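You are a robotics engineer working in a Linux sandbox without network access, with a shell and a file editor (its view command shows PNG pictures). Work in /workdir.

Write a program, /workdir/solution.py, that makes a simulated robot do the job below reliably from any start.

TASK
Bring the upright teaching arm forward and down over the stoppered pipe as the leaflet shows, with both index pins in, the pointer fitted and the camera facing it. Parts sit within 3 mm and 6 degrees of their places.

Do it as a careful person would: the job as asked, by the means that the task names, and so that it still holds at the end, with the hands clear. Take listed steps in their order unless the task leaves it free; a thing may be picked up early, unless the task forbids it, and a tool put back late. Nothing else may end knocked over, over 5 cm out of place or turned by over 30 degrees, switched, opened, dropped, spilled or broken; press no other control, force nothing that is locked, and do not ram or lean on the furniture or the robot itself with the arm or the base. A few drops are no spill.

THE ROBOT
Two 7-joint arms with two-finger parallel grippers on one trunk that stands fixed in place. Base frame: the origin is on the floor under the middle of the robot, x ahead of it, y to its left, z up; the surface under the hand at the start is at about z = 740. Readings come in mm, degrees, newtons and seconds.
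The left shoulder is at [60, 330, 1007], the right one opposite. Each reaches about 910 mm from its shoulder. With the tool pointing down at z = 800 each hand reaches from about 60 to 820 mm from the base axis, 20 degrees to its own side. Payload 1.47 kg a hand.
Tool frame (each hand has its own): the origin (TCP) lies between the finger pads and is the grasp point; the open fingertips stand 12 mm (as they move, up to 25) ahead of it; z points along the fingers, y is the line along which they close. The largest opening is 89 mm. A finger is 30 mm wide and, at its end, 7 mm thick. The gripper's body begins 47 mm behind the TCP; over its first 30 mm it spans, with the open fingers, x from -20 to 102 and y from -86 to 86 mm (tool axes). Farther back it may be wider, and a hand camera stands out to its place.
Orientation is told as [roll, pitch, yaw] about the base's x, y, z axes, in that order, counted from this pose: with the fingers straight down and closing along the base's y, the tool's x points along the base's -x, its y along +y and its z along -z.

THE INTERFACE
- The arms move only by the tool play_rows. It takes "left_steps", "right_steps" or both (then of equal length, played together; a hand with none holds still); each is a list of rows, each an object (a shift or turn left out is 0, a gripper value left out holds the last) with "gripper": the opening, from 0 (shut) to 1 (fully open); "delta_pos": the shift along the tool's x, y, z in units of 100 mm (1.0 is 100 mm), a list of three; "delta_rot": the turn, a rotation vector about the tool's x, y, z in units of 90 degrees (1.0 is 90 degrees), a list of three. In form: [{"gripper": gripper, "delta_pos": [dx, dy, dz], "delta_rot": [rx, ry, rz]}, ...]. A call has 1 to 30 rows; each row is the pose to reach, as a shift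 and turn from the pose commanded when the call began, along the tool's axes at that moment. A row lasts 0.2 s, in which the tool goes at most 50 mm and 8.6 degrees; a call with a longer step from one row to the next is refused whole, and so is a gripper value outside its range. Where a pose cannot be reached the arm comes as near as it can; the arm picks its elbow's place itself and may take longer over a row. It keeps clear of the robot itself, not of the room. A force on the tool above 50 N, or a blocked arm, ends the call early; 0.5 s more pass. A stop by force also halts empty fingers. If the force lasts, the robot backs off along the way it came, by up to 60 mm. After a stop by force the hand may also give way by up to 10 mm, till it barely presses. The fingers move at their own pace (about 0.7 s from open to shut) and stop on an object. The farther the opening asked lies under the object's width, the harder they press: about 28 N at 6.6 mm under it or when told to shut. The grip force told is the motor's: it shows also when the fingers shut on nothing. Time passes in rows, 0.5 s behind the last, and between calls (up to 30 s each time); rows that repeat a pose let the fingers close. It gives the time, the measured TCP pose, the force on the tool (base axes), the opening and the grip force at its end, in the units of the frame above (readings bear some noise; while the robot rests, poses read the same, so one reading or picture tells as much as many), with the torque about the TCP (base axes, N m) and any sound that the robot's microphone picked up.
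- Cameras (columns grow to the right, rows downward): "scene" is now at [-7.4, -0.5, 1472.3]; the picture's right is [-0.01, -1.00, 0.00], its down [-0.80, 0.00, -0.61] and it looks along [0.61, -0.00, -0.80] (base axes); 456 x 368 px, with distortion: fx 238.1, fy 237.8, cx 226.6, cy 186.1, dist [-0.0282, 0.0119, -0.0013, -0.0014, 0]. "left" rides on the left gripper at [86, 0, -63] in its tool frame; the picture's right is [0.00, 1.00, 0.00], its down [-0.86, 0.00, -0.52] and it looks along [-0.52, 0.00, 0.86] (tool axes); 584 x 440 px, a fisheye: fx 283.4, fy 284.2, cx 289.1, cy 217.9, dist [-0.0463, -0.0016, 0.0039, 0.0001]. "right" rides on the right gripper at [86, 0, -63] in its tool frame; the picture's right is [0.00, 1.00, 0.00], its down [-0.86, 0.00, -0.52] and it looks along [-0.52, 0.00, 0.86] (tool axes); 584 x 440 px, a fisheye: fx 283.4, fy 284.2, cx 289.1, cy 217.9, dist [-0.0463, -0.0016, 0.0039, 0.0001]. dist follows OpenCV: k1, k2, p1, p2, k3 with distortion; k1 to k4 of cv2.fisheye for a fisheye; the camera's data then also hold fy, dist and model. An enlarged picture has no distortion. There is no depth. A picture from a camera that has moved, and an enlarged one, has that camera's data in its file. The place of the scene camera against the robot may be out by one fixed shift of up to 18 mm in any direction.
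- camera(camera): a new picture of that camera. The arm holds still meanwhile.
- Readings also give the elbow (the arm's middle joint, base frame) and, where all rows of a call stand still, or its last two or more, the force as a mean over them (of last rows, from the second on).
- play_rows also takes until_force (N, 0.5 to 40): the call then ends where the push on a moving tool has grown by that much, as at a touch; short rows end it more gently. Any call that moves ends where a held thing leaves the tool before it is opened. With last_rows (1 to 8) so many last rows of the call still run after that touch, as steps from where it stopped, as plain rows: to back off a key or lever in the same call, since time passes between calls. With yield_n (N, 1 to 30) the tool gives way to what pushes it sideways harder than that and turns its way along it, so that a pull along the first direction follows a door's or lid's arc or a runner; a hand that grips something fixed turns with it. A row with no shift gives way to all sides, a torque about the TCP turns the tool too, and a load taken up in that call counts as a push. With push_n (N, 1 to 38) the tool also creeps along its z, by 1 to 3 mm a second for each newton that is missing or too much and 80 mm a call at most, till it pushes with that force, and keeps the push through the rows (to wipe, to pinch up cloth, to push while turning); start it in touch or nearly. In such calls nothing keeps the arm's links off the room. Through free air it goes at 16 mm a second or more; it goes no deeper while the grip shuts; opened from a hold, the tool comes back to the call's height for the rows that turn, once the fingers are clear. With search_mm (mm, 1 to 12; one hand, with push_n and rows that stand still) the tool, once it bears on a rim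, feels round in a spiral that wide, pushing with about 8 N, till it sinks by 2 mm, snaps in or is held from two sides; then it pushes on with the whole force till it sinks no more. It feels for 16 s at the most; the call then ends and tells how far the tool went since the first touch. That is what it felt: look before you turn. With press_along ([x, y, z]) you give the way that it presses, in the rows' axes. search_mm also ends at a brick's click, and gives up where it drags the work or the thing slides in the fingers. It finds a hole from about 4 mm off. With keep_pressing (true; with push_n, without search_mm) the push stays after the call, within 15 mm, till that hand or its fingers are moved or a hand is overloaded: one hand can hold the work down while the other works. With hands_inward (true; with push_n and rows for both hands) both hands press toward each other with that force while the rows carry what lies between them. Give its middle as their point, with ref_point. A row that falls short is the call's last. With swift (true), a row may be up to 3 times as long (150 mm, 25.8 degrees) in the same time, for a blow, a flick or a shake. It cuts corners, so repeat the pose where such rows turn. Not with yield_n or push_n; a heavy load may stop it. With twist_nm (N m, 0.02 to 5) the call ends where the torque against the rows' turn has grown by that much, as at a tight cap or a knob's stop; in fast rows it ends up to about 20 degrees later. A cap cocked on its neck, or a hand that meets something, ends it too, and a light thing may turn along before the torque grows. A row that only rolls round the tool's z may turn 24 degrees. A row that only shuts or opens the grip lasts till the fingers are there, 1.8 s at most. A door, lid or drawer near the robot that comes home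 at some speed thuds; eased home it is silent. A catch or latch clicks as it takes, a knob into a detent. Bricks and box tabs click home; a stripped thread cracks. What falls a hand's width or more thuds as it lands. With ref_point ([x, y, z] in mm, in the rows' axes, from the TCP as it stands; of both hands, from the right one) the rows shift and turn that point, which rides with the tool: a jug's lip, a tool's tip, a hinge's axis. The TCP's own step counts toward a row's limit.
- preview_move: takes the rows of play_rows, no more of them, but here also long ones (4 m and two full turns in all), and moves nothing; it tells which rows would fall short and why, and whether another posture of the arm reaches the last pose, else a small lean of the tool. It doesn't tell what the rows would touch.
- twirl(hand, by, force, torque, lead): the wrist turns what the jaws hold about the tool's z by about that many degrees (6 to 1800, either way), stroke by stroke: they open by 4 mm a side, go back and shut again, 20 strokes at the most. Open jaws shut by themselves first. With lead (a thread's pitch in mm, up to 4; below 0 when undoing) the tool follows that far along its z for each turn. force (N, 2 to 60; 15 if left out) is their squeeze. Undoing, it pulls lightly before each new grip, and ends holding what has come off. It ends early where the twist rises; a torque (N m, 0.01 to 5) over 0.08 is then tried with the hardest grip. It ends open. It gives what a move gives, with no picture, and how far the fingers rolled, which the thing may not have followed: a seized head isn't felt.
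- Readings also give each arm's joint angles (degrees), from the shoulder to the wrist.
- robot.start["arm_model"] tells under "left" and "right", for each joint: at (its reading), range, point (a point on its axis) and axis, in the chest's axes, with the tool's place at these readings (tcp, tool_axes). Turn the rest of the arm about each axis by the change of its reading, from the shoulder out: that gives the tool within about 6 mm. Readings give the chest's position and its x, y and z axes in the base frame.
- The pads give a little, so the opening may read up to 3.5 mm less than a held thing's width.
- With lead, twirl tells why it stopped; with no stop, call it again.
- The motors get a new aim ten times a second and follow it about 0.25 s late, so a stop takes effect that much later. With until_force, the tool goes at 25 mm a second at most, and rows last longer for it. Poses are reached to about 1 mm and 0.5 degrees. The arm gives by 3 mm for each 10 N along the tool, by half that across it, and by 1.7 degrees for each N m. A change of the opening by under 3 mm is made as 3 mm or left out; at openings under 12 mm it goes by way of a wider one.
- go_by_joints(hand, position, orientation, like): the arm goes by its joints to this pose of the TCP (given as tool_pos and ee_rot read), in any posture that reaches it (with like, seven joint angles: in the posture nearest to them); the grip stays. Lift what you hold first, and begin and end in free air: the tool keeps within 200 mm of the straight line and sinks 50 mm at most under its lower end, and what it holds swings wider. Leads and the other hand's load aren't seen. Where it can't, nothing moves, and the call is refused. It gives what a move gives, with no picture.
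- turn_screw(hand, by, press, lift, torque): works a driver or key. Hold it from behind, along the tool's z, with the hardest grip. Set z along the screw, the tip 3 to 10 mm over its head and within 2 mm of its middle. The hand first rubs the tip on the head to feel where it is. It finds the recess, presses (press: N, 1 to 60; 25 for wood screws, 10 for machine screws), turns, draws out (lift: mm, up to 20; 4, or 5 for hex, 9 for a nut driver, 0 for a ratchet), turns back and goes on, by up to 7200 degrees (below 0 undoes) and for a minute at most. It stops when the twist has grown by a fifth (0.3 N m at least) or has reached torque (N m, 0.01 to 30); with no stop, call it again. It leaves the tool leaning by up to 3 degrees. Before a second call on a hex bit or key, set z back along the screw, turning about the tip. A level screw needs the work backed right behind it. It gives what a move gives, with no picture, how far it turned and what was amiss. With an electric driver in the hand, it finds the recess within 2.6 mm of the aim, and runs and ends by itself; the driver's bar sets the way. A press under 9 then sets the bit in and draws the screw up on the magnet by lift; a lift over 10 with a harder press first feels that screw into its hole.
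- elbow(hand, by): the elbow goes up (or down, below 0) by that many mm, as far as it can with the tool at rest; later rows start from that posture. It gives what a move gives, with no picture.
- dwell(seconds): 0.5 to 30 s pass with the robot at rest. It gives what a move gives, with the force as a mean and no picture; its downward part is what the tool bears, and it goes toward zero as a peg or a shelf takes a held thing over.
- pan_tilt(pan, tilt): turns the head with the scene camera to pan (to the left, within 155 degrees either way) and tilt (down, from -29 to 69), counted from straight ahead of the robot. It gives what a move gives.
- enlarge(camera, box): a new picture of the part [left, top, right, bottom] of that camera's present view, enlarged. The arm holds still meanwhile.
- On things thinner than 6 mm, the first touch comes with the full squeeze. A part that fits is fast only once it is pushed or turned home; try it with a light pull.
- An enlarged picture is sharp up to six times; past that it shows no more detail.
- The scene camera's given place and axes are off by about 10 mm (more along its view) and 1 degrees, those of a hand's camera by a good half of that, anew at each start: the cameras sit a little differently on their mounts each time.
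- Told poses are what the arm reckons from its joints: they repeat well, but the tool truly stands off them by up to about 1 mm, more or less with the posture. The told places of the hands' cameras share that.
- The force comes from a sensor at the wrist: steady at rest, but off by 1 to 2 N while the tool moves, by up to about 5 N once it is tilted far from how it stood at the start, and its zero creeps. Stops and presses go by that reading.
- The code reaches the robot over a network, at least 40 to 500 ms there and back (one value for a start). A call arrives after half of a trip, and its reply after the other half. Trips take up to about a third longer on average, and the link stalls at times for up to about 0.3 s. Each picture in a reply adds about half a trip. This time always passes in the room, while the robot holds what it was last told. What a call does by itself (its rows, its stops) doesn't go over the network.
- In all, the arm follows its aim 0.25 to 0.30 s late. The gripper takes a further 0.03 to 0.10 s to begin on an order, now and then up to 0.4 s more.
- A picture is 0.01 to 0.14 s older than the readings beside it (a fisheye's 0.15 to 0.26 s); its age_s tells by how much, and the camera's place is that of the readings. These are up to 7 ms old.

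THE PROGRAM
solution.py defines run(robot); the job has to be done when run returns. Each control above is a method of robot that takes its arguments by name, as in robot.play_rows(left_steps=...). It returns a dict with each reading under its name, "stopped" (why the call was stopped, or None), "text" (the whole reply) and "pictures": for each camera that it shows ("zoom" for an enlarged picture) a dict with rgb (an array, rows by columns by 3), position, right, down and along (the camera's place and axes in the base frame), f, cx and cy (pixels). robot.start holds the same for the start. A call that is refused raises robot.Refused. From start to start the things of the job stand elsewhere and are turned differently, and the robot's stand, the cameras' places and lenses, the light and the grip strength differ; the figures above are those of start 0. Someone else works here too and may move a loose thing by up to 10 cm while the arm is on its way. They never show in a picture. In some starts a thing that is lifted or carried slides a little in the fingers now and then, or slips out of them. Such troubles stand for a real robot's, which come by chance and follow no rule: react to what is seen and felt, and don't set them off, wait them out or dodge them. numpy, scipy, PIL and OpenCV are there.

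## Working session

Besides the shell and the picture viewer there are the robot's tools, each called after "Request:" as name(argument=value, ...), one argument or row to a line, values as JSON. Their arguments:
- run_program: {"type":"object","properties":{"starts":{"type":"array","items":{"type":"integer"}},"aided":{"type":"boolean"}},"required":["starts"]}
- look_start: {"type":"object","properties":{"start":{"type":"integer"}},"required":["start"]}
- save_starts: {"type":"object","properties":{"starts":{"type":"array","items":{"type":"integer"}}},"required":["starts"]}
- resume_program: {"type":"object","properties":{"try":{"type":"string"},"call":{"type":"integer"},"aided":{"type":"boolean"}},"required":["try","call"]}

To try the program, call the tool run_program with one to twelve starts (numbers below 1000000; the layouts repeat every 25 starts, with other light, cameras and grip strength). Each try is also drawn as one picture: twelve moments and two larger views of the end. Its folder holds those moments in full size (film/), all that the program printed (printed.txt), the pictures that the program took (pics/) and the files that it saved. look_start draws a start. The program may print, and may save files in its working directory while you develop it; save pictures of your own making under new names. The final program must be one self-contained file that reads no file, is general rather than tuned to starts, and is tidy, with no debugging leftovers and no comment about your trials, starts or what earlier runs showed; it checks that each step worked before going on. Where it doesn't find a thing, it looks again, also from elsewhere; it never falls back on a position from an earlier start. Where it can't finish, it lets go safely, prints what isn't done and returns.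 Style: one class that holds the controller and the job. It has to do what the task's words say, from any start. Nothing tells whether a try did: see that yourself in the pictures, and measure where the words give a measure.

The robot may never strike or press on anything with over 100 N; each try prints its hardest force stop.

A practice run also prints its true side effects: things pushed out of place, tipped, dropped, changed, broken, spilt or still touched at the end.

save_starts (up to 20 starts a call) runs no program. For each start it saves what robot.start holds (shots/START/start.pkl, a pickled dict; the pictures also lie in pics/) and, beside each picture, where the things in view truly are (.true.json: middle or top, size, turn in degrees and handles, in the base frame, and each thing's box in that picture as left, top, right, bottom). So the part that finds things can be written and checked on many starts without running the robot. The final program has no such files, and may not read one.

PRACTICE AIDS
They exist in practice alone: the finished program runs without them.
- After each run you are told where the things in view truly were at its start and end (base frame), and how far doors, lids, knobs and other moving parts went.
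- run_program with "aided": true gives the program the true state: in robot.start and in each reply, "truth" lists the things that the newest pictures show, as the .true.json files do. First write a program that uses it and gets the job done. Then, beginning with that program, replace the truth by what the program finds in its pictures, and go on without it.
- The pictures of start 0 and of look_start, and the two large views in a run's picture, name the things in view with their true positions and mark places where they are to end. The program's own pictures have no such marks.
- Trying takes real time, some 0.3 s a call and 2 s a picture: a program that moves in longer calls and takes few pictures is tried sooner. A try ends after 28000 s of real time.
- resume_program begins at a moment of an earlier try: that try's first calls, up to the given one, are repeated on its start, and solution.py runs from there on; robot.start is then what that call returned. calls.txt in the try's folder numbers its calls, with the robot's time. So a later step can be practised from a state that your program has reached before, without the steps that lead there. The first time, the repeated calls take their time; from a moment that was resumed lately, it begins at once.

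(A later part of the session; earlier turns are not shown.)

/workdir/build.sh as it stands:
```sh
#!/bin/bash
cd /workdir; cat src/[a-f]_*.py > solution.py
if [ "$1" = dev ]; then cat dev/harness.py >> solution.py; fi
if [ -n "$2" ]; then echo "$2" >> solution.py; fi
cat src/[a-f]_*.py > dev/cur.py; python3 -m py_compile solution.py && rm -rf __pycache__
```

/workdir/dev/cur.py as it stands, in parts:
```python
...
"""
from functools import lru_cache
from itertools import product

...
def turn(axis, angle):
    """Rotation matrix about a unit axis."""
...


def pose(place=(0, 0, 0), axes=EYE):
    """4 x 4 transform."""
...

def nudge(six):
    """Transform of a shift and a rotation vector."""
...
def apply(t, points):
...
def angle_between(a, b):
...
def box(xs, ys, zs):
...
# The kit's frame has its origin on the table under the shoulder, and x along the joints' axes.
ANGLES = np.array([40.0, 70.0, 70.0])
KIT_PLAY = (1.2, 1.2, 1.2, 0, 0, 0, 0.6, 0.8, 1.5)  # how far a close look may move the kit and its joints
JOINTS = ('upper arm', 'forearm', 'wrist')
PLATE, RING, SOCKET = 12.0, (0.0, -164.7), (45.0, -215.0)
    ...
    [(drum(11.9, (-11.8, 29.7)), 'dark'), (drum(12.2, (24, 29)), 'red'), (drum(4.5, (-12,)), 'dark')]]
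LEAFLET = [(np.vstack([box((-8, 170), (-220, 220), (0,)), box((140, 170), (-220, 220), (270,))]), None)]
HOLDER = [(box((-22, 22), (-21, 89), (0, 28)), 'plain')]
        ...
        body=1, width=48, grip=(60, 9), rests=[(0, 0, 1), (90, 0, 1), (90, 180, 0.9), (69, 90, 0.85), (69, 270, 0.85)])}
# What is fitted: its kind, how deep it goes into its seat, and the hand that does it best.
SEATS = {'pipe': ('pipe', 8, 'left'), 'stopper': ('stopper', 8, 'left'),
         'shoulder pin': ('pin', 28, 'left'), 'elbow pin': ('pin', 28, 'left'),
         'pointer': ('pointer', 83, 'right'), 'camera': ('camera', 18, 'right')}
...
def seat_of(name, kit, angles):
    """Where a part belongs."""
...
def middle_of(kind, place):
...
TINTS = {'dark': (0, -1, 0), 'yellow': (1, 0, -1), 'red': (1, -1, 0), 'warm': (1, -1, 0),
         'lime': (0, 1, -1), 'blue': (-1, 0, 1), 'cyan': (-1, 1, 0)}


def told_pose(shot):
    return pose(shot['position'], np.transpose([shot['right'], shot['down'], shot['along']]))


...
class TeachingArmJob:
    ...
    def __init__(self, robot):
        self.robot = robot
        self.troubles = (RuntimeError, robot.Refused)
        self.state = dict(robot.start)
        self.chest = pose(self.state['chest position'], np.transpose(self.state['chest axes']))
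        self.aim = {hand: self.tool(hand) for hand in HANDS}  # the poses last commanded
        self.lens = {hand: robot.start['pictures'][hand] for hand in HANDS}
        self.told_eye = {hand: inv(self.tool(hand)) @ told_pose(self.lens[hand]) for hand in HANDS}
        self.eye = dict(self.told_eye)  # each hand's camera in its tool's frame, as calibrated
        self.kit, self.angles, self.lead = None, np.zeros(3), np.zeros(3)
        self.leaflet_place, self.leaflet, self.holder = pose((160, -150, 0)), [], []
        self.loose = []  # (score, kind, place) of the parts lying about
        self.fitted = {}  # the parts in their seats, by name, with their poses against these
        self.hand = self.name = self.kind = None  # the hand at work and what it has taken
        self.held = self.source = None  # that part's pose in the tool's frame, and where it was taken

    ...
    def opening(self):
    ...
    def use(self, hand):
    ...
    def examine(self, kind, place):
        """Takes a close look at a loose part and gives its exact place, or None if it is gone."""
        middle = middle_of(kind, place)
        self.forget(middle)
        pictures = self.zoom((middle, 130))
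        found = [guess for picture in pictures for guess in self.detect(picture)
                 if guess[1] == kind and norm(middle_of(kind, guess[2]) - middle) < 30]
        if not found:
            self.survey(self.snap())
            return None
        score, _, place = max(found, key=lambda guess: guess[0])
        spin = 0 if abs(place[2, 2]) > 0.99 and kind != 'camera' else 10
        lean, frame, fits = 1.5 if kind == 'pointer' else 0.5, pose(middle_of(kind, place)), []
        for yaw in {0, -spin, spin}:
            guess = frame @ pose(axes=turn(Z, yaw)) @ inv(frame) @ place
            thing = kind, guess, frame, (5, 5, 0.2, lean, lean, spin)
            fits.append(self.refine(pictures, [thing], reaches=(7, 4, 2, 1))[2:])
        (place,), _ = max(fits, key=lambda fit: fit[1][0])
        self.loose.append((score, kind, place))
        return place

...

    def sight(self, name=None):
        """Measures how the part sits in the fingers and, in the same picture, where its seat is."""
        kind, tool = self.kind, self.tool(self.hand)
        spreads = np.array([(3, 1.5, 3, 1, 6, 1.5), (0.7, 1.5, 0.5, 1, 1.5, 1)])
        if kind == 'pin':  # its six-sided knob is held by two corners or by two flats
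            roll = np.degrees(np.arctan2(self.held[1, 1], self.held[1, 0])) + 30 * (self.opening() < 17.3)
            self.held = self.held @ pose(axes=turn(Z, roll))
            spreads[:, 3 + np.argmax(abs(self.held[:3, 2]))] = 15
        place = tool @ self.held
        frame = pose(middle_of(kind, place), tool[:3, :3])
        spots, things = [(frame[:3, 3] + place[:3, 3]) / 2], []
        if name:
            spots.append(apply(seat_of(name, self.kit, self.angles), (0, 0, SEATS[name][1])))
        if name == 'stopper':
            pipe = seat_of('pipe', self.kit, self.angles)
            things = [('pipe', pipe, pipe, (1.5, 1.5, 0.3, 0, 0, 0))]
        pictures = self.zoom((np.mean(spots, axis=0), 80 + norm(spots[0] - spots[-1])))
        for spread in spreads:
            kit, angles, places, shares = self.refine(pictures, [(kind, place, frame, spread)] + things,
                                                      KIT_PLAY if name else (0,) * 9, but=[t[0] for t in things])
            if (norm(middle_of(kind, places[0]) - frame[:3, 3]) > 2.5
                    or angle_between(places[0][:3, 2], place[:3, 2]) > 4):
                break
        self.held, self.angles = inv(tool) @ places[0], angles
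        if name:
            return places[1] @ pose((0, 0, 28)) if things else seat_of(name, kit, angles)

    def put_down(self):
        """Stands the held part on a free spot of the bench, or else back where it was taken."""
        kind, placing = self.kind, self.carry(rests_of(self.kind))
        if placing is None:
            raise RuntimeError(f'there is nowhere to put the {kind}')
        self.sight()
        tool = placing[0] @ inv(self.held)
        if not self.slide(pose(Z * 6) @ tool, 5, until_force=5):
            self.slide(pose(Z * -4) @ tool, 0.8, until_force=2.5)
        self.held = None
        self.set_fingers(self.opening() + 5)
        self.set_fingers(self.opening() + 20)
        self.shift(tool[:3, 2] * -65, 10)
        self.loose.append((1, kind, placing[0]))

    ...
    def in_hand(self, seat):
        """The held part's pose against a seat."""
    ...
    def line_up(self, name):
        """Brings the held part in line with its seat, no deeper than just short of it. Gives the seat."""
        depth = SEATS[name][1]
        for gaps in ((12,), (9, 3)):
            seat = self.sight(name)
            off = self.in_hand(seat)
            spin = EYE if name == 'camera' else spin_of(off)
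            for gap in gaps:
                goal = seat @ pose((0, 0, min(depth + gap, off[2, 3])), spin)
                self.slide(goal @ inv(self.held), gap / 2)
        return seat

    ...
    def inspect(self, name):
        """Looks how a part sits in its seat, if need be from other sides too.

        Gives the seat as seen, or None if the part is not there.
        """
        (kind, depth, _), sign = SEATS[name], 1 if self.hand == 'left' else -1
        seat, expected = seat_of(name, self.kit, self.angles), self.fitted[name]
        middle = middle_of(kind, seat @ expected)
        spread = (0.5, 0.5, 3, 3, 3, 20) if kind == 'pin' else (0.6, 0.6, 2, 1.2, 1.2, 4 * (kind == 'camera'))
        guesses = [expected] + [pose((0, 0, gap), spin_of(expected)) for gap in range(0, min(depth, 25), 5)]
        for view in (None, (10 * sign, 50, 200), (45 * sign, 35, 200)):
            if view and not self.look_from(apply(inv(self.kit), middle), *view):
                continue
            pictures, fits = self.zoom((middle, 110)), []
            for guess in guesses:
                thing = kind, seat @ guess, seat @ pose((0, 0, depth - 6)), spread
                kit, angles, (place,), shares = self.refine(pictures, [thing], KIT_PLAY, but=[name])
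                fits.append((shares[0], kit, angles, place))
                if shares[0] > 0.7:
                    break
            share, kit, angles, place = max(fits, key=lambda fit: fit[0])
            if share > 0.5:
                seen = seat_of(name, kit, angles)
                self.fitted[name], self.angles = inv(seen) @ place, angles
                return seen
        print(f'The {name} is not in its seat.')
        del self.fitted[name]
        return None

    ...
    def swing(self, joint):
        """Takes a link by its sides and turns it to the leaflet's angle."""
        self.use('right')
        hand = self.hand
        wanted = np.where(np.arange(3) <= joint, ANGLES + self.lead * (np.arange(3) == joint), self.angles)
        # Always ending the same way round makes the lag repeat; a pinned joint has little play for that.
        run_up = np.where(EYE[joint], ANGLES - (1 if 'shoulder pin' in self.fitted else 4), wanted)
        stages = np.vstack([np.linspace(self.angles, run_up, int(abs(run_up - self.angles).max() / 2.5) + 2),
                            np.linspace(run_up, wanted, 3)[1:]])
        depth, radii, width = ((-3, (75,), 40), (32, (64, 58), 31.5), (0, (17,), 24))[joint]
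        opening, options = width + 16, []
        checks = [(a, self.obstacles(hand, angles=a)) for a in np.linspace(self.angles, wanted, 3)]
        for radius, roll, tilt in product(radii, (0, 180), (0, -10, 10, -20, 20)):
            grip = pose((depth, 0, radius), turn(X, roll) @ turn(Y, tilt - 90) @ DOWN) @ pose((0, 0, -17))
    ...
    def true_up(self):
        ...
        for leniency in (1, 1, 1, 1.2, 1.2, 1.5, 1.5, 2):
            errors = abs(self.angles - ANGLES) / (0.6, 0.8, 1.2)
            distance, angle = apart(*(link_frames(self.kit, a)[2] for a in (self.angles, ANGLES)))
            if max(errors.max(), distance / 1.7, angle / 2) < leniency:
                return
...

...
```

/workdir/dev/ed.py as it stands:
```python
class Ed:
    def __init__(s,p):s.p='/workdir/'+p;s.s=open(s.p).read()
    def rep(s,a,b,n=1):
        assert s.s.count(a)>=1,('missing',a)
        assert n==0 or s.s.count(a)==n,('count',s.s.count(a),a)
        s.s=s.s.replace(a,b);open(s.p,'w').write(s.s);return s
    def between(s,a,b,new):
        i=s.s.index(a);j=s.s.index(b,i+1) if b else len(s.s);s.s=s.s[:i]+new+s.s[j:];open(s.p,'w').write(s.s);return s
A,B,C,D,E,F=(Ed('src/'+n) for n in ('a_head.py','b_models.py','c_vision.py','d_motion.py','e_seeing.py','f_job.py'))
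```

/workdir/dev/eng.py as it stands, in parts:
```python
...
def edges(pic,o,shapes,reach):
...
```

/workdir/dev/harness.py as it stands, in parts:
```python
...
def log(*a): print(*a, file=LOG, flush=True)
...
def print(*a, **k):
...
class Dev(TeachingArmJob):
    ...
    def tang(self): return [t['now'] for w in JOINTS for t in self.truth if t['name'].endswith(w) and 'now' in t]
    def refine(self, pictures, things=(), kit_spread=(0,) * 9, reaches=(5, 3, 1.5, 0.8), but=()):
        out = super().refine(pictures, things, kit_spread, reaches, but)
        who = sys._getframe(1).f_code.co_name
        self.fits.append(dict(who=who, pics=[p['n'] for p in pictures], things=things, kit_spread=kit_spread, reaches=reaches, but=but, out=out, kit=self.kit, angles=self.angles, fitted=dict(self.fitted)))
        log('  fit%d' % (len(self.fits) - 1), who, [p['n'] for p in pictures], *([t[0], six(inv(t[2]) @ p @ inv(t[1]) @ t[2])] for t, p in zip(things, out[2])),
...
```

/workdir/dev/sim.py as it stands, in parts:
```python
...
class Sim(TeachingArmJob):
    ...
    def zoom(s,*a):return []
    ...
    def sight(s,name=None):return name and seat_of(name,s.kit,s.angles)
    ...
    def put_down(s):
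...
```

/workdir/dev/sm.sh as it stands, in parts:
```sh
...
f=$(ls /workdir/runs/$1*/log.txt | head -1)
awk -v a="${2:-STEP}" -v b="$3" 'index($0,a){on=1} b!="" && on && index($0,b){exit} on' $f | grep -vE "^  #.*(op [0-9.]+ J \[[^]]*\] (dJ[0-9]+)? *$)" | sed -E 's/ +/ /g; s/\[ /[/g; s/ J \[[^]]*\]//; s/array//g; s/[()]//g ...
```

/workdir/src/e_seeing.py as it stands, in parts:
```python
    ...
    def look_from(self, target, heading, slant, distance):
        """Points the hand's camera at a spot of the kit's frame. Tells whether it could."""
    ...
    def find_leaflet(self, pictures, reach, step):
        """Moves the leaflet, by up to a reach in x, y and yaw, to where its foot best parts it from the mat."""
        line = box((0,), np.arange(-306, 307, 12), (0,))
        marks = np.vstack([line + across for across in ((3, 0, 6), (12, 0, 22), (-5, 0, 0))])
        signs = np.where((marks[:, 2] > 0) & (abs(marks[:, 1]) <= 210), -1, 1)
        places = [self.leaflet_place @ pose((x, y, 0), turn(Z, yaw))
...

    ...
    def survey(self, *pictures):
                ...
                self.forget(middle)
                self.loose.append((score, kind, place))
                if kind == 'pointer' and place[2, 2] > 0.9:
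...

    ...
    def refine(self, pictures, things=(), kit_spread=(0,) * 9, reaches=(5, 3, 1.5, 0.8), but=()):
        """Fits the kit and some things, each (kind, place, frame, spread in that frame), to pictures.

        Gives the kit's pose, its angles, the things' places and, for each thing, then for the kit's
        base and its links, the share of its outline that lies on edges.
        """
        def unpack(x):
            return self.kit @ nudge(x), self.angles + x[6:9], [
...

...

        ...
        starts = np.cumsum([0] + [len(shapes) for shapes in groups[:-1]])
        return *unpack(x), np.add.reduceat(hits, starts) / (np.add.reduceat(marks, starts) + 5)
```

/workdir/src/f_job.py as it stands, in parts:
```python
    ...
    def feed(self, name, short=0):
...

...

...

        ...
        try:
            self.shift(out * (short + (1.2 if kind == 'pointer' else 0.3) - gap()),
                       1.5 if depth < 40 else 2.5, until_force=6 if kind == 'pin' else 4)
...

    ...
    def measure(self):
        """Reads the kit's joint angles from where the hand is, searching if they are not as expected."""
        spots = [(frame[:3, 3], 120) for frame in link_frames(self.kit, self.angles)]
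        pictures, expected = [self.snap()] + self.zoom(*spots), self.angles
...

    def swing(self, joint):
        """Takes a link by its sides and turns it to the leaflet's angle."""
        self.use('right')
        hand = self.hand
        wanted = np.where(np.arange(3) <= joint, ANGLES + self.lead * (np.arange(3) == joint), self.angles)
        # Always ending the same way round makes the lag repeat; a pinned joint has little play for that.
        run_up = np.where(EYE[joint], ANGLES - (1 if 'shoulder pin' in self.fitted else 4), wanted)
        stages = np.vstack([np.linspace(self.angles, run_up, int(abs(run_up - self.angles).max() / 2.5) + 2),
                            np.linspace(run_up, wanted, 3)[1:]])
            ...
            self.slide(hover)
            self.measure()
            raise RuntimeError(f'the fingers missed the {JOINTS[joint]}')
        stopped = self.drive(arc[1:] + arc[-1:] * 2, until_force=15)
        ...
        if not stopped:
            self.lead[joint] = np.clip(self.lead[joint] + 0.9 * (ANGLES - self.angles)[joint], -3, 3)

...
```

View /workdir/m.png

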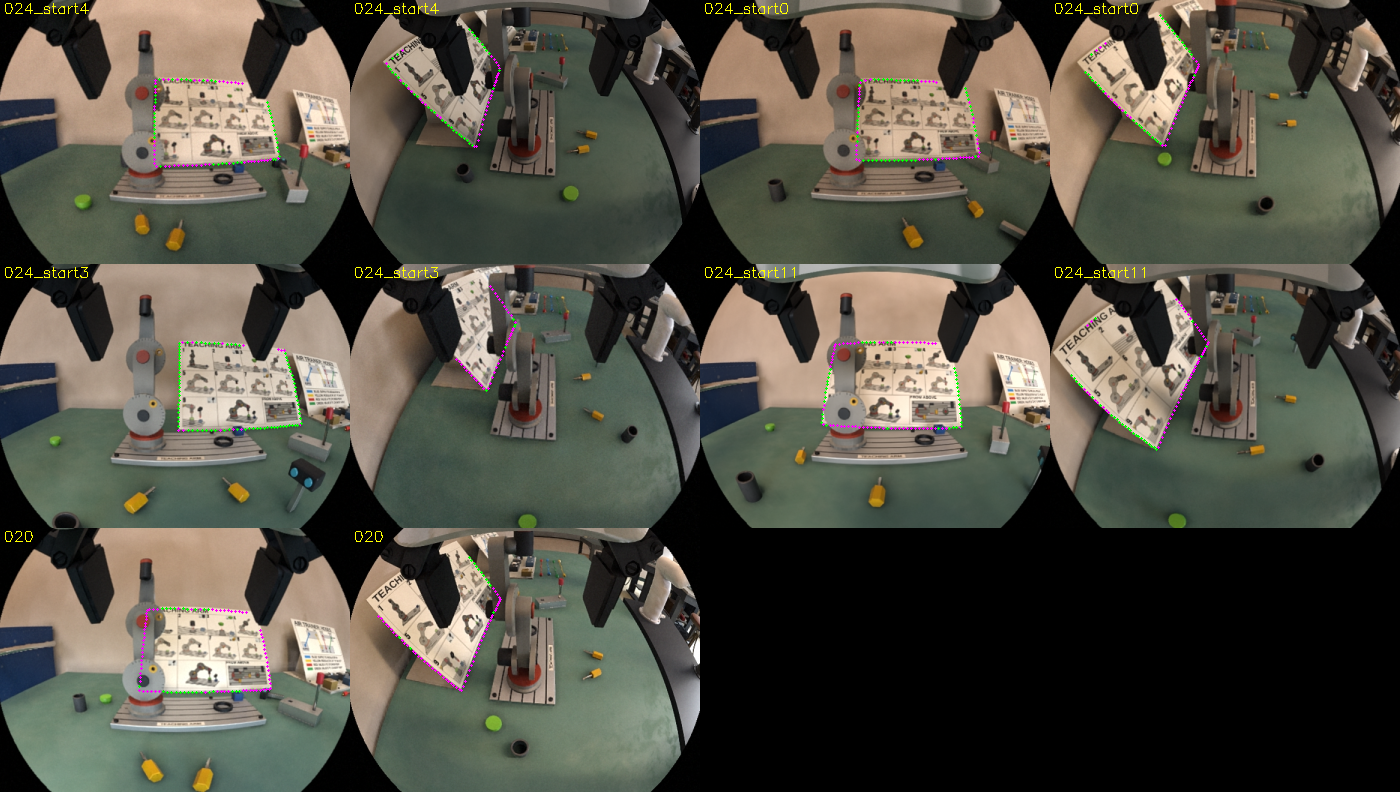

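```bash
cd /workdir && python3 - <<'X'
exec(open('dev/ed.py').read())
E.rep("np.arange(-306, 307, 12)","np.arange(-300, 301, 12)").rep("(abs(marks[:, 1]) <= 210)","(abs(marks[:, 1]) < 210)")
B.rep("box((-8, 170), (-220, 220), (0,)), box((140, 170), (-220, 220), (270,))","box((-7, 170), (-217, 217), (0,)), box((140, 170), (-217, 217), (270,))")
B.rep("ANGLES = np.array([40.0, 70.0, 70.0])\n","ANGLES = np.array([40.0, 70.0, 70.0])\nSETTLING = np.array([0.4, 0.2, 0])  # how far the joints give while the later steps are done\n")
F.rep('''"""Reads the kit's joint angles from where the hand is, searching if they are not as expected."""
''','''"""Reads the kit's joint angles from the front, searching if they are not as expected."""
        self.use('right')
        self.look_from((0, -90, 135), 0, 80, 230)
''')
F.rep('''        self.use('right')
        self.look_from((0, -90, 135), 0, 80, 230)
        self.measure()
''','''        self.measure()
''')
F.between("        hand = self.hand\n        wanted = np.where","        stages = np.vstack",'''        hand, aims = self.hand, ANGLES - SETTLING
        wanted = np.where(np.arange(3) <= joint, aims + self.lead * EYE[joint], self.angles)
        run_up = np.where(EYE[joint], ANGLES - (3, 2.5, 4), wanted)  # ending the same way round, the lag repeats
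''')
F.rep("0.9 * (ANGLES - self.angles)[joint], -3, 3)","0.9 * (aims - self.angles)[joint], -2, 2)")
F.rep("(1.2 if kind == 'pointer' else 0.3)","(2.5 if kind == 'pointer' else 0.3)")
X
./build.sh dev; grep -n "    def swing" -A 16 src/f_job.py
```

```text
402:    def swing(self, joint):
403-        """Takes a link by its sides and turns it to the leaflet's angle."""
404-        self.use('right')
405-        hand, aims = self.hand, ANGLES - SETTLING
406-        wanted = np.where(np.arange(3) <= joint, aims + self.lead * EYE[joint], self.angles)
407-        run_up = np.where(EYE[joint], ANGLES - (3, 2.5, 4), wanted)  # ending the same way round, the lag repeats
408-        stages = np.vstack([np.linspace(self.angles, run_up, int(abs(run_up - self.angles).max() / 2.5) + 2),
409-                            np.linspace(run_up, wanted, 3)[1:]])
410-        depth, radii, width = ((-3, (75,), 40), (32, (64, 58), 31.5), (0, (17,), 24))[joint]
411-        opening, options = width + 16, []
412-        checks = [(a, self.obstacles(hand, angles=a)) for a in np.linspace(self.angles, wanted, 3)]
413-        for radius, roll, tilt in product(radii, (0, 180), (0, -10, 10, -20, 20)):
414-            grip = pose((depth, 0, radius), turn(X, roll) @ turn(Y, tilt - 90) @ DOWN) @ pose((0, 0, -17))
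415-            room = min(self.leeway([link_frames(self.kit, a)[joint] @ grip @ pose((0, 0, d)) for d in (0, -50)],
416-                                   opening, bodies) for a, bodies in checks)
417-            if room > 3:
418-                options.append((abs(tilt) + 4 * max(12 - room, 0) + roll / 20, grip))
```

Request:
run_program(
  starts=[4,1,2,5],
  aided=true,
)

```text
start 4: the program ran to its end; ended at 516 s after 342 calls; force stops 0; side effects: none; picture: runs/025_start4/film.png
truly, at the start (base frame, mm): index pin middle [470.0, 94.0, 748.0], turned -104.0 degrees; index pin middle [498.0, 149.0, 748.0], turned -75.0 degrees; practice pipe middle [743.0, 240.0, 758.0], turned 9.0 degrees; pipe stopper middle [521.0, 260.0, 748.0], turned -2.0 degrees; mast camera middle [678.0, -209.0, 752.0], turned -3.0 degrees; teach pointer middle [530.0, -140.0, 797.0], turned -115.0 degrees; teaching wrist middle [627.0, 160.0, 1039.0], turned to -0.0 degrees (shut -10.0, open 95.0); teaching forearm middle [657.0, 160.0, 973.0], turned to -0.0 degrees (shut -10.0, open 95.0); teaching upper arm middle [628.0, 160.0, 896.0], turned to -0.0 degrees (shut -10.0, open 55.0); tool holder middle [560.0, -154.0, 754.0], turned -115.0 degrees
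truly, at the end (base frame, mm): index pin middle [634.0, 61.0, 895.0], turned -90.0 degrees; index pin middle [600.0, 141.0, 844.0], turned -90.0 degrees; practice pipe middle [623.0, -4.0, 770.0], turned 25.0 degrees; pipe stopper middle [623.0, -5.0, 788.0], turned 3.0 degrees; mast camera middle [668.0, -54.0, 787.0], turned -89.0 degrees; teach pointer middle [623.0, -4.0, 852.0], turned -118.0 degrees; yellow hose plug middle [468.0, -509.0, 747.0], turned 90.0 degrees
truly, parts that move: teaching wrist turns from -10 (shut) to 95 (open) degrees: -0 at the start, -0 to 70.5 on the way, 70.4 at the end; teaching forearm turns from -10 (shut) to 95 (open) degrees: -0 at the start, -0 to 70.6 on the way, 70.6 at the end; teaching upper arm turns from -10 (shut) to 55 (open) degrees: -0 at the start, -0 to 41 on the way, 40.2 at the end
Trying again: the fingers missed the stopper.
The teaching arm is set up.
real 238s, robot 516s, 342 calls

start 1: the program ran to its end; ended at 433 s after 284 calls; force stops 0; side effects: none; picture: runs/025_start1/film.png
truly, at the start (base frame, mm): index pin middle [474.0, 78.0, 748.0], turned -52.0 degrees; index pin middle [462.0, -7.0, 748.0], turned -89.0 degrees; practice pipe middle [462.0, 191.0, 758.0], turned 160.0 degrees; pipe stopper middle [663.0, 287.0, 748.0], turned 131.0 degrees; mast camera middle [605.0, -164.0, 752.0], turned 142.0 degrees; teach pointer middle [439.0, -132.0, 797.0], turned -125.0 degrees; teaching wrist middle [627.0, 160.0, 1039.0], turned to -0.0 degrees (shut -10.0, open 95.0); tool holder middle [466.0, -151.0, 754.0], turned -125.0 degrees; teaching forearm middle [657.0, 160.0, 973.0], turned to -0.0 degrees (shut -10.0, open 95.0); teaching upper arm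 middle [628.0, 160.0, 896.0], turned to -0.0 degrees (shut -10.0, open 55.0)
truly, at the end (base frame, mm): index pin middle [634.0, 60.0, 895.0], turned -90.0 degrees; index pin middle [599.0, 141.0, 844.0], turned -90.0 degrees; practice pipe middle [623.0, -5.0, 770.0], turned 162.0 degrees; pipe stopper middle [623.0, -5.0, 788.0], turned 127.0 degrees; mast camera middle [668.0, -54.0, 787.0], turned -90.0 degrees; teach pointer middle [623.0, -6.0, 852.0], turned -125.0 degrees; yellow hose plug middle [468.0, -509.0, 747.0], turned 90.0 degrees
truly, parts that move: teaching wrist turns from -10 (shut) to 95 (open) degrees: -0 at the start, -0 to 70.5 on the way, 70.3 at the end; teaching forearm turns from -10 (shut) to 95 (open) degrees: -0 at the start, -0 to 69.7 on the way, 69.7 at the end; teaching upper arm turns from -10 (shut) to 55 (open) degrees: -0 at the start, -0.1 to 40.6 on the way, 40.6 at the end
The teaching arm is set up.
real 202s, robot 433s, 284 calls

start 2: the program ran to its end; ended at 586 s after 335 calls; force stops 0; side effects: none; picture: runs/025_start2/film.png
truly, at the start (base frame, mm): index pin middle [469.0, -14.0, 748.0], turned -63.0 degrees; index pin middle [485.0, -78.0, 748.0], turned -65.0 degrees; practice pipe middle [654.0, 252.0, 758.0], turned -10.0 degrees; pipe stopper middle [619.0, 191.0, 748.0], turned -141.0 degrees; mast camera middle [466.0, -147.0, 752.0], turned -15.0 degrees; teach pointer middle [607.0, -318.0, 797.0], turned -70.0 degrees; teaching wrist middle [627.0, 60.0, 1039.0], turned to -0.0 degrees (shut -10.0, open 95.0); teaching forearm middle [657.0, 60.0, 973.0], turned to -0.0 degrees (shut -10.0, open 95.0); teaching upper arm middle [628.0, 60.0, 896.0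], turned to -0.0 degrees (shut -10.0, open 55.0)
truly, at the end (base frame, mm): index pin middle [600.0, 41.0, 845.0], turned -90.0 degrees; index pin middle [634.0, -39.0, 895.0], turned -90.0 degrees; practice pipe middle [623.0, -104.0, 770.0], turned 4.0 degrees; pipe stopper middle [624.0, -104.0, 788.0], turned 160.0 degrees; mast camera middle [668.0, -154.0, 787.0], turned -90.0 degrees; teach pointer middle [623.0, -104.0, 852.0], turned -72.0 degrees
truly, parts that move: teaching wrist turns from -10 (shut) to 95 (open) degrees: -0 at the start, -0.1 to 70.5 on the way, 70.5 at the end; teaching forearm turns from -10 (shut) to 95 (open) degrees: -0 at the start, -0 to 71.2 on the way, 70.3 at the end; teaching upper arm turns from -10 (shut) to 55 (open) degrees: -0 at the start, -0 to 40.8 on the way, 40.3 at the end
The teaching arm is set up.
real 252s, robot 586s, 335 calls

start 5: the program ran to its end; ended at 511 s after 340 calls; force stops 0; side effects: none; picture: runs/025_start5/film.png
truly, at the start (base frame, mm): index pin middle [445.0, 13.0, 748.0], turned -92.0 degrees; index pin middle [455.0, -54.0, 748.0], turned -91.0 degrees; practice pipe middle [535.0, 158.0, 758.0], turned 53.0 degrees; pipe stopper middle [508.0, 74.0, 748.0], turned 24.0 degrees; mast camera middle [485.0, -162.0, 775.0], turned -76.0 degrees; teach pointer middle [663.0, -220.0, 797.0], turned -83.0 degrees; teaching wrist middle [627.0, 60.0, 1039.0], turned to -0.0 degrees (shut -10.0, open 95.0); teaching forearm middle [657.0, 60.0, 973.0], turned to -0.0 degrees (shut -10.0, open 95.0); teaching upper arm middle [628.0, 60.0, 896.0], turned to -0.0 degrees (shut -10.0, open 55.0); tool holder middle [697.0, -217.0, 754.0], turned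 -83.0 degrees
truly, at the end (base frame, mm): index pin middle [601.0, 40.0, 845.0], turned -90.0 degrees; index pin middle [634.0, -40.0, 895.0], turned -90.0 degrees; practice pipe middle [623.0, -105.0, 770.0], turned 23.0 degrees; pipe stopper middle [623.0, -105.0, 788.0], turned 10.0 degrees; mast camera middle [668.0, -154.0, 787.0], turned -89.0 degrees; teach pointer middle [623.0, -105.0, 853.0], turned -79.0 degrees
truly, parts that move: teaching wrist turns from -10 (shut) to 95 (open) degrees: -0 at the start, -0 to 70.9 on the way, 70.9 at the end; teaching forearm turns from -10 (shut) to 95 (open) degrees: -0 at the start, -0.1 to 71.2 on the way, 69.7 at the end; teaching upper arm turns from -10 (shut) to 55 (open) degrees: -0 at the start, -0 to 40.5 on the way, 40.5 at the end
The teaching arm is set up.
real 232s, robot 511s, 340 calls
```

```bash
cd /workdir && cat > dev/brief.py <<'X'
# brief.py RUN...: one line per step
import sys,glob,re
for pat in sys.argv[1:]:
  for f in sorted(glob.glob(f'/workdir/runs/{pat}*/log.txt')):
    print('==',f.split('/')[-2]);out=''
    for l in open(f):
        l=re.sub(r'\s+',' ',l.replace('array','').replace('(','').replace(')','')).strip().replace('[ ','[').replace(' ]',']').replace('. ',' ').replace('.]',']').replace(',','')
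        if l.startswith('STEP'):
            w=l.split();out+=('\n' if w[1]!='swing' or w[2]=='0' else ' ')+''.join(x[:4] for x in w[2 if w[1]=='install' else 1:-2])+'@'+w[-1]+':'
        elif l.startswith('>>>'):out+=' !!'+l[4:90].replace('Trying again: ','')
        elif l.startswith('pick'):
            m=re.search(r"'(\w)\w+' \[.*\] (\S+) (\S+) (\S+)",l);out+=' P%s(t%s a%s o%s)'%m.groups() if m else ' Pnone'
        elif l.startswith('examine') and 'None' in l[:22]:out+=' gone'
        elif l.startswith('inspect'):
            m=re.search(r'\[(.*?)\]',l);out+=' Inone' if 'None' in l[:28] else ' I[%s]'%m.group(1)
        elif l.startswith('fit'):
            sh=[float(v) for v in re.search(r'share \[(.*?)\]',l).group(1).split()]
            if ' measure' in l:
                a=re.search(r'kit \[.*?\] \[(.*?)\]',l).group(1);t=re.search(r'TRUE \[(.*?)\]',l).group(1)
                out+=' M[%s|%s]'%(a,t.replace('.0',''))+('s%.0f'%min(sh) if min(sh)<55 else '')
            elif ' sight' in l and sh[0]<50:out+=' s%.0f'%sh[0]
        elif l.startswith('#'):
            n=l.split()[0]
            if 'push_n' in l:out+=' SEARCH'+n
            elif 'the force on the tool changed' in l:out+=' T'+n
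            elif 'stopped' in l or 'short' in l:out+=' STOP'+n
        elif 'REFUSED' in l:out+=' REFUSED'
        elif l.startswith('loose'):out+=' %s%s'%(l.split()[2][:4],l.split()[1][1:])
        elif 'Error' in l:out+=' '+l
    print(out.strip())
X
python3 dev/brief.py 025
```

```text
== 025_start1
prep@0: pin.80 stop.77 poin.73 pipe.71 pin.65 came.55
pipe@42: Pl(t0 a0 o53) I[-0  0.4 0.3]
stop@64: Pl(t0 a0 o54) I[-0.3 0.1 -1]
swin0@93: M[39 0 -0.1|39.1 0.1 0] swin1@114: M[39.9 68.7 0.1|40 68.7 0.2] swin2@130: M[40 69.3 70.2|40.1 69.2 70.4]
true@148: M[40.1 69.3 70|40.1 69.2 70.4]
shoupin@153: Pl(t0 a0 o40) I[-0.6 -0.5 1.8]
elbopin@175: Pl(t0 a0 o40) I[1  -2.5 14.5] I[1.2 -2.6 13.8] I[0.1 -1.4 0.5]
true@202: M[40.2 69.5 70.1|40.3 69.4 70.4]
poin@211: Pr(t0 a0 o40) I[-0.5 -0.4 -0.4]
true@232: M[40.5 69.9 69.9|40.6 69.7 70.3]
came@240: Pr(t-20 a0 o70) T#254 Pr(t0 a0 o70) I[-0  1.3 -2.3] !!The teaching arm is set up.
== 025_start2
prep@0: stop.75 came.75 pin.74 pipe.72 poin.72 pin.66 came.35
pipe@41: Pl(t0 a0 o53) I[-0.1 0.7 0.5]
stop@66: Pl(t7 a0 o54) I[0.8 0.6 -0.9]
swin0@93: M[39.3 0.1 0.2|39.3 0.1 0] swin1@114: M[40.2 68.3 0|40.3 68.2 0.2] swin2@130: M[40.3 68.9 70.3|40.4 68.8 70.3]
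true@149: M[40.3 68.9 70.3|40.4 68.8 70.3] M[40.4 70.3 70.2|40.4 70.2 70.3]
shoupin@171: Pl(t0 a0 o40) I[-0.3 -0.4 1.2]
elbopin@193: Pl(t0 a0 o40) I[0.7 -2.1 15.1] I[1  -2.6 14.2] I[-0.1 -0.6 0.8]
true@220: M[40.6 70.4 70.2|40.6 70.3 70.3] M[39.9 70.4 70.5|39.9 70.4 70.3]
poin@243: Pr(t0 a0 o40) T#263 I[-1.4 0.1 0.6]
true@267: M[40.2 71 70.5|40.2 70.9 70.5] M[40.2 70.5 70.4|40.3 70.3 70.5]
came@291: Pr(t-20 a0 o70) T#307 Pr(t0 a0 o70) I[-0.1 1.4 -2] !!The teaching arm is set up.
== 025_start4
prep@0: poin.76 pin.75 pin.74 pipe.71 stop.71 came.60
pipe@44: Pl(t0 a0 o53) I[0.2 0.5 0.7]
stop@67: Pl(t0 a0 o54) !!the fingers missed the stopper. Pl(t0 a0 o54) I[0.1 0.8 0.1]
swin0@99: M[39.4 0 0.2|39.3 0.1 0] swin1@119: M[40.1 68.5 -0.1|40.2 68.3 0.2] swin2@135: M[40.3 68.8 70.5|40.3 68.7 70.5]
true@153: M[40.3 68.8 70.6|40.3 68.7 70.5] M[40.4 69.9 70.5|40.3 69.9 70.5]
shoupin@173: Pl(t0 a0 o29) I[-1  -0.9 0.8]
elbopin@196: Pl(t0 a0 o40) I[0.4 -2.6 15.2] I[0.4 -3  14] I[0.2 -0.9 0.1]
true@223: M[40.4 69.8 70.4|40.5 70 70.5]s41
poin@232: Pr(t0 a0 o40) I[-1.1 -0.3 0.5]
true@253: M[40.8 70.4 70.1|40.8 70.4 70.4] M[40.1 70.7 70.3|40.2 70.6 70.4]
came@276: Pr(t0 a0 o70) T#294 Pr(t-20 a0 o70) T#311 Pr(t0 a0 o70) I[0  1.3 -2.3] !!The teaching arm is set up.
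== 025_start5
prep@0: poin.86 pin.81 stop.77 pin.75 pipe.67 came.62
pipe@39: Pl(t0 a0 o53) I[0.2 0.6 0.5]
stop@61: Pl(t7 a0 o54) I[0  0.4 -0.7]
swin0@85: M[39 0.1 0.3|39 0.1 0] swin1@106: M[39.2 68.5 -0|39.2 68.5 0.2] swin2@122: M[39.5 69 70.7|39.5 69 70.9]
true@141: M[39.5 69 70.8|39.5 69 70.9] M[39.1 68.9 70.8|39.1 68.8 70.9] M[39.1 71.3 70.6|39.2 71.2 70.9] M[39.2 69 70.9|39.2 69 70.9] M[39.1 69.2 70.7|39.2 69.1 70.9] M[40 69.3 70.6|40 69.2 70.9]
shoupin@227: Pl(t0 a0 o40) I[-0.8 -0.6 0.7]
elbopin@249: Pl(t0 a0 o40) I[1.1 -2.4 15.1] I[1.5 -2.9 14.5] I[0.4 -1.2 0.4]
true@276: M[40.1 69.6 70.6|40.2 69.4 70.9]
poin@284: Pr(t0 a0 o40) I[-1.3 -0.2 0.6]
true@307: M[40.5 69.8 70.4|40.5 69.7 70.9]
came@315: Pr(t0 a0 o70) I[-0.2 1.2 -2.2] !!The teaching arm is set up.
```

```bash
cd /workdir && export OMP_NUM_THREADS=1; grep -n "measure" runs/025_start4/log.txt | cut -c1-170 | tail -4; awk '/STEP install stopper/{on=1} /STEP swing/{exit} on' runs/025_start4/log.txt | sed -E 's/ +/ /g; s/ J \[[^]]*\]//' | cut -c1-200 | head -26
```

```text
169:  fit17 measure [170, 171, 172, 173] kit [-0.4  0.6  0.3] [40.4 69.9 70.5] share [74.2 90.9 86.2 71.9] TRUE [40.3, 69.9, 70.5]
244:  fit36 measure [229, 230, 231, 232] kit [-0.5 -0.2  1.3] [40.4 69.8 70.4] share [41.1 81.3 74.6 57.8] TRUE [40.5, 70.0, 70.5]
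277:  fit43 measure [258, 259, 260, 261] kit [-0.2  0.4  0.7] [40.8 70.4 70.1] share [73.7 89.3 83.8 69.4] TRUE [40.8, 70.4, 70.4]
289:  fit44 measure [273, 274, 275, 276] kit [ 0.3 -0.2  0.7] [40.1 70.7 70.3] share [72.5 87.6 86.1 73.1] TRUE [40.2, 70.6, 70.4]
STEP install stopper call 67
 pick stopper ('left', (array([ 1. , 0.3, -0. ]), 0, 0), 54) 0.8s
 #68 t105 go l 0 [520.2 56.2 889.8] [ 0. 1. -74.] F [0.1 0.2 0.2] op 40.4 dJ0 
 #69 t108 go l 0 [432.8 259. 838.4] [ -0. 0. -75.] F [0.1 0.1 0.3] op 40.4 dJ2 
 #70 t110 go l 0 [519.8 259.8 838.7] [ -0. 0. -75.] F [0. 0. 0.] op 40.4 dJ2 
 #71 t110 pl l 1 [519.7 259.9 838.7] [ -0. 0. -75.] F [-0.1 0.1 0. ] op 53.6 
 fit6 examine [72] ['stopper', array([ 0.2, -0.4, -0. , 0. , 0. , -0. ])] share [90.5 0. 0. 0. 0. ]
 examine stopper (array([520.5, 260.2, 748.7]), array([ 0., -0., 1.]), array([0., 1., 0.])) TRUE [([521.0, 260.0, 748.0], -2.0, 0)]
 #73 t112 pl l 3 [520. 260.7 818.8] [ -0. 0. -75.] F [0.1 0.1 0.4] op 53.6 
 #74 t115 pl l 13 {'until_force': 6} [520.1 260.5 773.8] [ -0. 0. -75.] F [0.1 0.1 0.3] op 53.6 
 #75 t116 pl l 1 [520. 260.5 773.8] [ -0. 0. -75.] F [-0.1 0.1 0.2] op 36.4 
 #76 t118 pl l 1 [520. 260.5 773.8] [ -0. 0. -75.] F [0. 0. 0.] op 0.0 
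 #77 t119 pl l 1 [520. 260.5 773.8] [ -0. 0. -75.] F [-0.1 0.2 0.1] op 54.4 
 #78 t121 pl l 6 [519.5 259.4 838.6] [ -0. 0. -75.] F [0. 0. 0.] op 54.4 
>>> Trying again: the fingers missed the stopper.
 pick stopper ('left', (array([ 1. , 0.3, -0. ]), 0, 0), 54) 1.0s
 #80 t124 go l 0 [498.4 200.7 839.1] [ -0. 0. -75.] F [-0.2 0.1 -0.2] op 54.4 dJ1 
 fit7 examine [81] ['stopper', array([ 0.2, -0.4, -0. , 0. , 0. , 0. ])] share [90.3 0. 0. 0. 0. ]
 examine stopper (array([495.3, 197.5, 748.7]), array([ 0., -0., 1.]), array([0., 1., 0.])) TRUE [([495.0, 198.0, 748.0], 3.0, 0)]
 #82 t125 pl l 3 [495.5 198.1 818.5] [ -0. 0. -75.] F [0.2 0.3 0. ] op 54.4 
 #83 t129 pl l 13 {'until_force': 6} [495.3 197.2 774.3] [ -0. 0. -75.] F [-0.3 0.4 0.2] op 54.4 
 #84 t130 pl l 1 [495.3 197.2 774.3] [ -0. 0. -75.] F [-0.2 0.3 0. ] op 37.2 
 #85 t131 pl l 1 [495.3 197.2 774.4] [ -0. 0. -75.] F [-0.2 0.4 0.3] op 31.2 
 #86 t133 pl l 8 [495.4 197.9 828.7] [ -0. 0. -75.] F [-0.1 0.2 0. ] op 31.2 
 #87 t135 go l 0 [495.6 197.9 890.9] [ -0. 0. -75.] F [ 0.1 -0.1 0.1] op 31.2 dJ0 
 #88 t137 go l 0 [519.8 57.1 890. ] [ -0. 0. -75.] F [-0.1 0.3 0.1] op 31.2 dJ1 
```

```bash
cd /workdir && python3 - <<'X'
import glob,re,collections
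S=collections.defaultdict(list)
for f in sorted(glob.glob('runs/02[345]*/log.txt')):
    seen=set()
    for l in open(f):
        m=re.match(r"\s+fit\d+ (sight|inspect|examine) (\[.*?\]) \['(\w+)', array\(\[(.*?)\]",l)
        if m and (m[1],m[2]) not in seen:
            seen.add((m[1],m[2]));sh=float(re.search(r'share \[\s*([\d.]+)',l)[1]);v=[float(x) for x in m[4].split(',')]
            S[m[1],m[3]].append(('%d'%sh)+('*%s'%[round(x,1) for x in v] if m[1]=='sight' and (max(map(abs,v[:3]))>1.8 or max(map(abs,v[3:]))>3) else ''))
for k in sorted(S):print(k,' '.join(S[k]))
X
```

```text
('examine', 'camera') 89 71 83 79 64 57 73 84 61 72 70 80 75 67 91
('examine', 'pin') 39 76 76 74 71 79 75 81 74 76 82 79 79 76 75 76 71
('examine', 'pipe') 80 83 84 88 85 83 83
('examine', 'pointer') 80 82 79 82 76 82 78 80
('examine', 'stopper') 91 88 90 89 85 90 90 88
('inspect', 'camera') 86 83 82 83 80 82 81 83
('inspect', 'pin') 66 74 70 73 89 63 89 77 77 84 87 75 85 84 83 78 76 85 87 75 76 80 85 74 76 82 84 76 78 82 89 76 68 82
('inspect', 'pipe') 92 94 91 92 95 94 91
('inspect', 'pointer') 79 79 15 77 76 79 73 78
('inspect', 'stopper') 91 90 93 93 93 89 93
('sight', 'camera') 83 91 92 96 92*[-1.0, -0.4, 2.1, -0.1, 0.2, 0.2] 94 94 93 96 91 95 90 96 96 93*[-1.9, 0.4, 1.4, -0.1, -0.1, 0.2] 94 95 93 91 94 93 95 94
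('sight', 'pin') 72 71 78 81 90 88 82 85 83 86 78 78 88 83 87 88 83 88 90 80 83 76 83 85 77 90 86 82 71 85 82
('sight', 'pipe') 85 86 87 85 89 88 92 91 87 87 89 89 92 89
('sight', 'pointer') 70 75 68 72 77 84 86 86 79 80 82 86 83 87 84 87
('sight', 'stopper') 75 73 87*[-0.7, 0.5, 1.5, -0.1, -3.3, 0.1] 92 89 87 72*[-0.8, -0.1, 0.7, 0.0, -3.1, -0.1] 79 86 86 78*[0.0, 0.0, 0.8, 0.1, -3.5, 0.1] 80 89 85
```

```bash
cd /workdir && python3 - <<'X'
exec(open('dev/ed.py').read())
F.between("    def sight(self, name=None):","    def put_down(self):",'''    def sight(self, name=None):
        """Measures how the part sits in the fingers and, in the same picture, where its seat is.

        Gives that seat, or None if no seat is named or the part is not made out.
        """
        kind, tool = self.kind, self.tool(self.hand)
        wide, narrow = spreads = np.array([(3, 1.5, 3, 1, 6, 1.5), (0.7, 1.5, 0.5, 1, 1.5, 1)])
        if kind == 'pin':  # its six-sided knob is held by two corners or by two flats
            roll = np.degrees(np.arctan2(self.held[1, 1], self.held[1, 0])) + 30 * (self.opening() < 17.3)
            self.held = self.held @ pose(axes=turn(Z, roll))
            spreads[:, 3 + np.argmax(abs(self.held[:3, 2]))] = 15
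        place = tool @ self.held
        frame = pose(middle_of(kind, place), tool[:3, :3])
        spots, others = [(frame[:3, 3] + place[:3, 3]) / 2], []
        if name:
            spots.append(apply(seat_of(name, self.kit, self.angles), (0, 0, SEATS[name][1])))
        if name == 'stopper':
            pipe = seat_of('pipe', self.kit, self.angles)
            others = [('pipe', pipe, pipe, (1.5, 1.5, 0.3, 0, 0, 0))]
        pictures = self.zoom((np.mean(spots, axis=0), 80 + norm(spots[0] - spots[-1])))

        def fit(slip, spread):
            thing = kind, frame @ nudge(np.array(slip)) @ inv(frame) @ place, frame, spread
            return self.refine(pictures, [thing] + others, KIT_PLAY if name else KIT_FIXED,
                               but=[other[0] for other in others])

        found = best_fit((fit(slip, wide) for slip in SLIPS), 0.62)
        if found.shares[0] < 0.4:
            return None
        if (norm(middle_of(kind, found.places[0]) - frame[:3, 3]) < 2.5
                and angle_between(found.places[0][:3, 2], place[:3, 2]) < 4):
            found = fit(SLIPS[0], narrow)
        self.held, self.angles = inv(tool) @ found.places[0], found.angles
        if name:
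            return found.places[1] @ pose((0, 0, 28)) if others else seat_of(name, found.kit, found.angles)
        return None

''')
F.rep('''            seat = self.sight(name)
            off = self.in_hand(seat)
''','''            seat = self.sight(name)
            if seat is None:
                self.put_down()
                raise RuntimeError(f'the {name} could not be made out in the fingers')
            off = self.in_hand(seat)
''')
F.between("            pictures, fits = self.zoom((middle, 110)), []","        print(f'The {name} is not in its seat.')",'''            pictures, frame = self.zoom((middle, 110)), seat @ pose((0, 0, depth - 6))
            found = best_fit((self.refine(pictures, [(kind, seat @ guess, frame, spread)], KIT_PLAY, but=[name])
                              for guess in guesses), 0.7)
            if found.shares[0] > 0.5:
                seen = seat_of(name, found.kit, found.angles)
                self.fitted[name], self.angles = inv(seen) @ found.places[0], found.angles
                return seen
''')
F.between("        lean, frame, fits = 1.5 if kind","        self.loose.append((score, kind, place))",'''        lean, frame = 1.5 if kind == 'pointer' else 0.5, pose(middle_of(kind, place))
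        things = [(kind, frame @ pose(axes=turn(Z, yaw)) @ inv(frame) @ place, frame, (5, 5, 0.2, lean, lean, spin))
                  for yaw in {0, -spin, spin}]
        place, = best_fit((self.refine(pictures, [thing], reaches=(7, 4, 2, 1)) for thing in things), 1).places
''')
E.rep("kit_spread=(0,) * 9,","kit_spread=KIT_FIXED,")
E.rep("        return *unpack(x), np.add.reduceat(hits, starts) / (np.add.reduceat(marks, starts) + 5)\n","        return Fit(*unpack(x), np.add.reduceat(hits, starts) / (np.add.reduceat(marks, starts) + 5))\n")
E.rep('''        """Fits the kit and some things, each (kind, place, frame, spread in that frame), to pictures.

        Gives the kit's pose, its angles, the things' places and, for each thing, then for the kit's
        base and its links, the share of its outline that lies on edges.
        """
''','''        """Fits the kit and some things, each (kind, place, frame, spread in that frame), to pictures."""
''')
A.rep("from functools import lru_cache\n","from collections import namedtuple\nfrom functools import lru_cache\n")
C.rep("def told_pose(shot):",'''# The kit's pose, its angles and some things' places, as fitted to pictures; then, for each thing,
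# for the kit's base and for its links, the share of its outline that lies on edges.
Fit = namedtuple('Fit', 'kit angles places shares')


def best_fit(fits, enough):
    """The first fit in which the first thing has a share that is enough, or else the best one."""
    best = None
    for fit in fits:
        if best is None or fit.shares[0] > best.shares[0]:
            best = fit
        if best.shares[0] > enough:
            break
    return best


def told_pose(shot):''')
C.rep("'cyan': (-1, 1, 0)}\n\n\n# The kit","'cyan': (-1, 1, 0)}\n\n# The kit")
B.rep("JOINTS = ('upper arm'","KIT_FIXED = (0,) * 9\nJOINTS = ('upper arm'")
B.rep("# What is fitted: its kind","# How a part may have slid and swivelled between the fingers, in the tool's axes, the least first.\nSLIPS = sorted(((x, 0, z, 0, swivel, 0) for x in (0, -7, 7) for z in (0, 6, -6) for swivel in (0, -14, 14, -28, 28)),\n               key=lambda slip: norm(np.divide(slip, (1, 1, 1, 2, 2, 2))))\n# What is fitted: its kind")
# joints
F.rep("    def swing(self, joint):",'''    def aims(self):
        """The angles to set now; the arm gives a little as the pins and the pointer go in."""
        return ANGLES - SETTLING * ('pointer' not in self.fitted)

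    def swing(self, joint):''')
B.rep("SETTLING = np.array([0.4, 0.2, 0])  # how far the joints give while the later steps are done\n","SETTLING = np.array([0.35, 0.3, 0])\n")
F.rep("hand, aims = self.hand, ANGLES - SETTLING","hand, aims = self.hand, self.aims()")
F.rep("        run_up = np.where(EYE[joint], ANGLES - (3, 2.5, 4), wanted)  # ending the same way round, the lag repeats\n",
 "        # Always ending the same way round makes the lag repeat; a pinned joint has little play for that.\n        run_up = np.where(EYE[joint], ANGLES - ((3, 3, 4) if 'shoulder pin' in self.fitted else 5), wanted)\n")
F.rep("errors = abs(self.angles - ANGLES) / (0.6, 0.8, 1.2)","errors = abs(self.angles - self.aims()) / (0.7, 0.9, 1.5)")
F.rep("for a in (self.angles, ANGLES)))","for a in (self.angles, self.aims())))")
F.rep("distance / 1.7, angle / 2)","distance / 1.9, angle / 2)")
D.rep("        self.kit, self.angles, self.lead = None, np.zeros(3), np.zeros(3)\n","        self.kit, self.angles = None, np.zeros(3)\n        self.lead = np.array([0, 0.7, 0])  # how far each link lags behind the hand that turns it\n")
X
sed -i 's/reaches=reaches, but=but, out=out,/reaches=reaches, but=but, out=tuple(out),/' dev/harness.py; ./build.sh dev; export OMP_NUM_THREADS=1; python3 dev/sim.py v 3 0 2>&1 | tail -3
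```

```text
  File "<string>", line 913, in find_leaflet
  File "<string>", line 399, in colour_masks
KeyError: 'soft'
```

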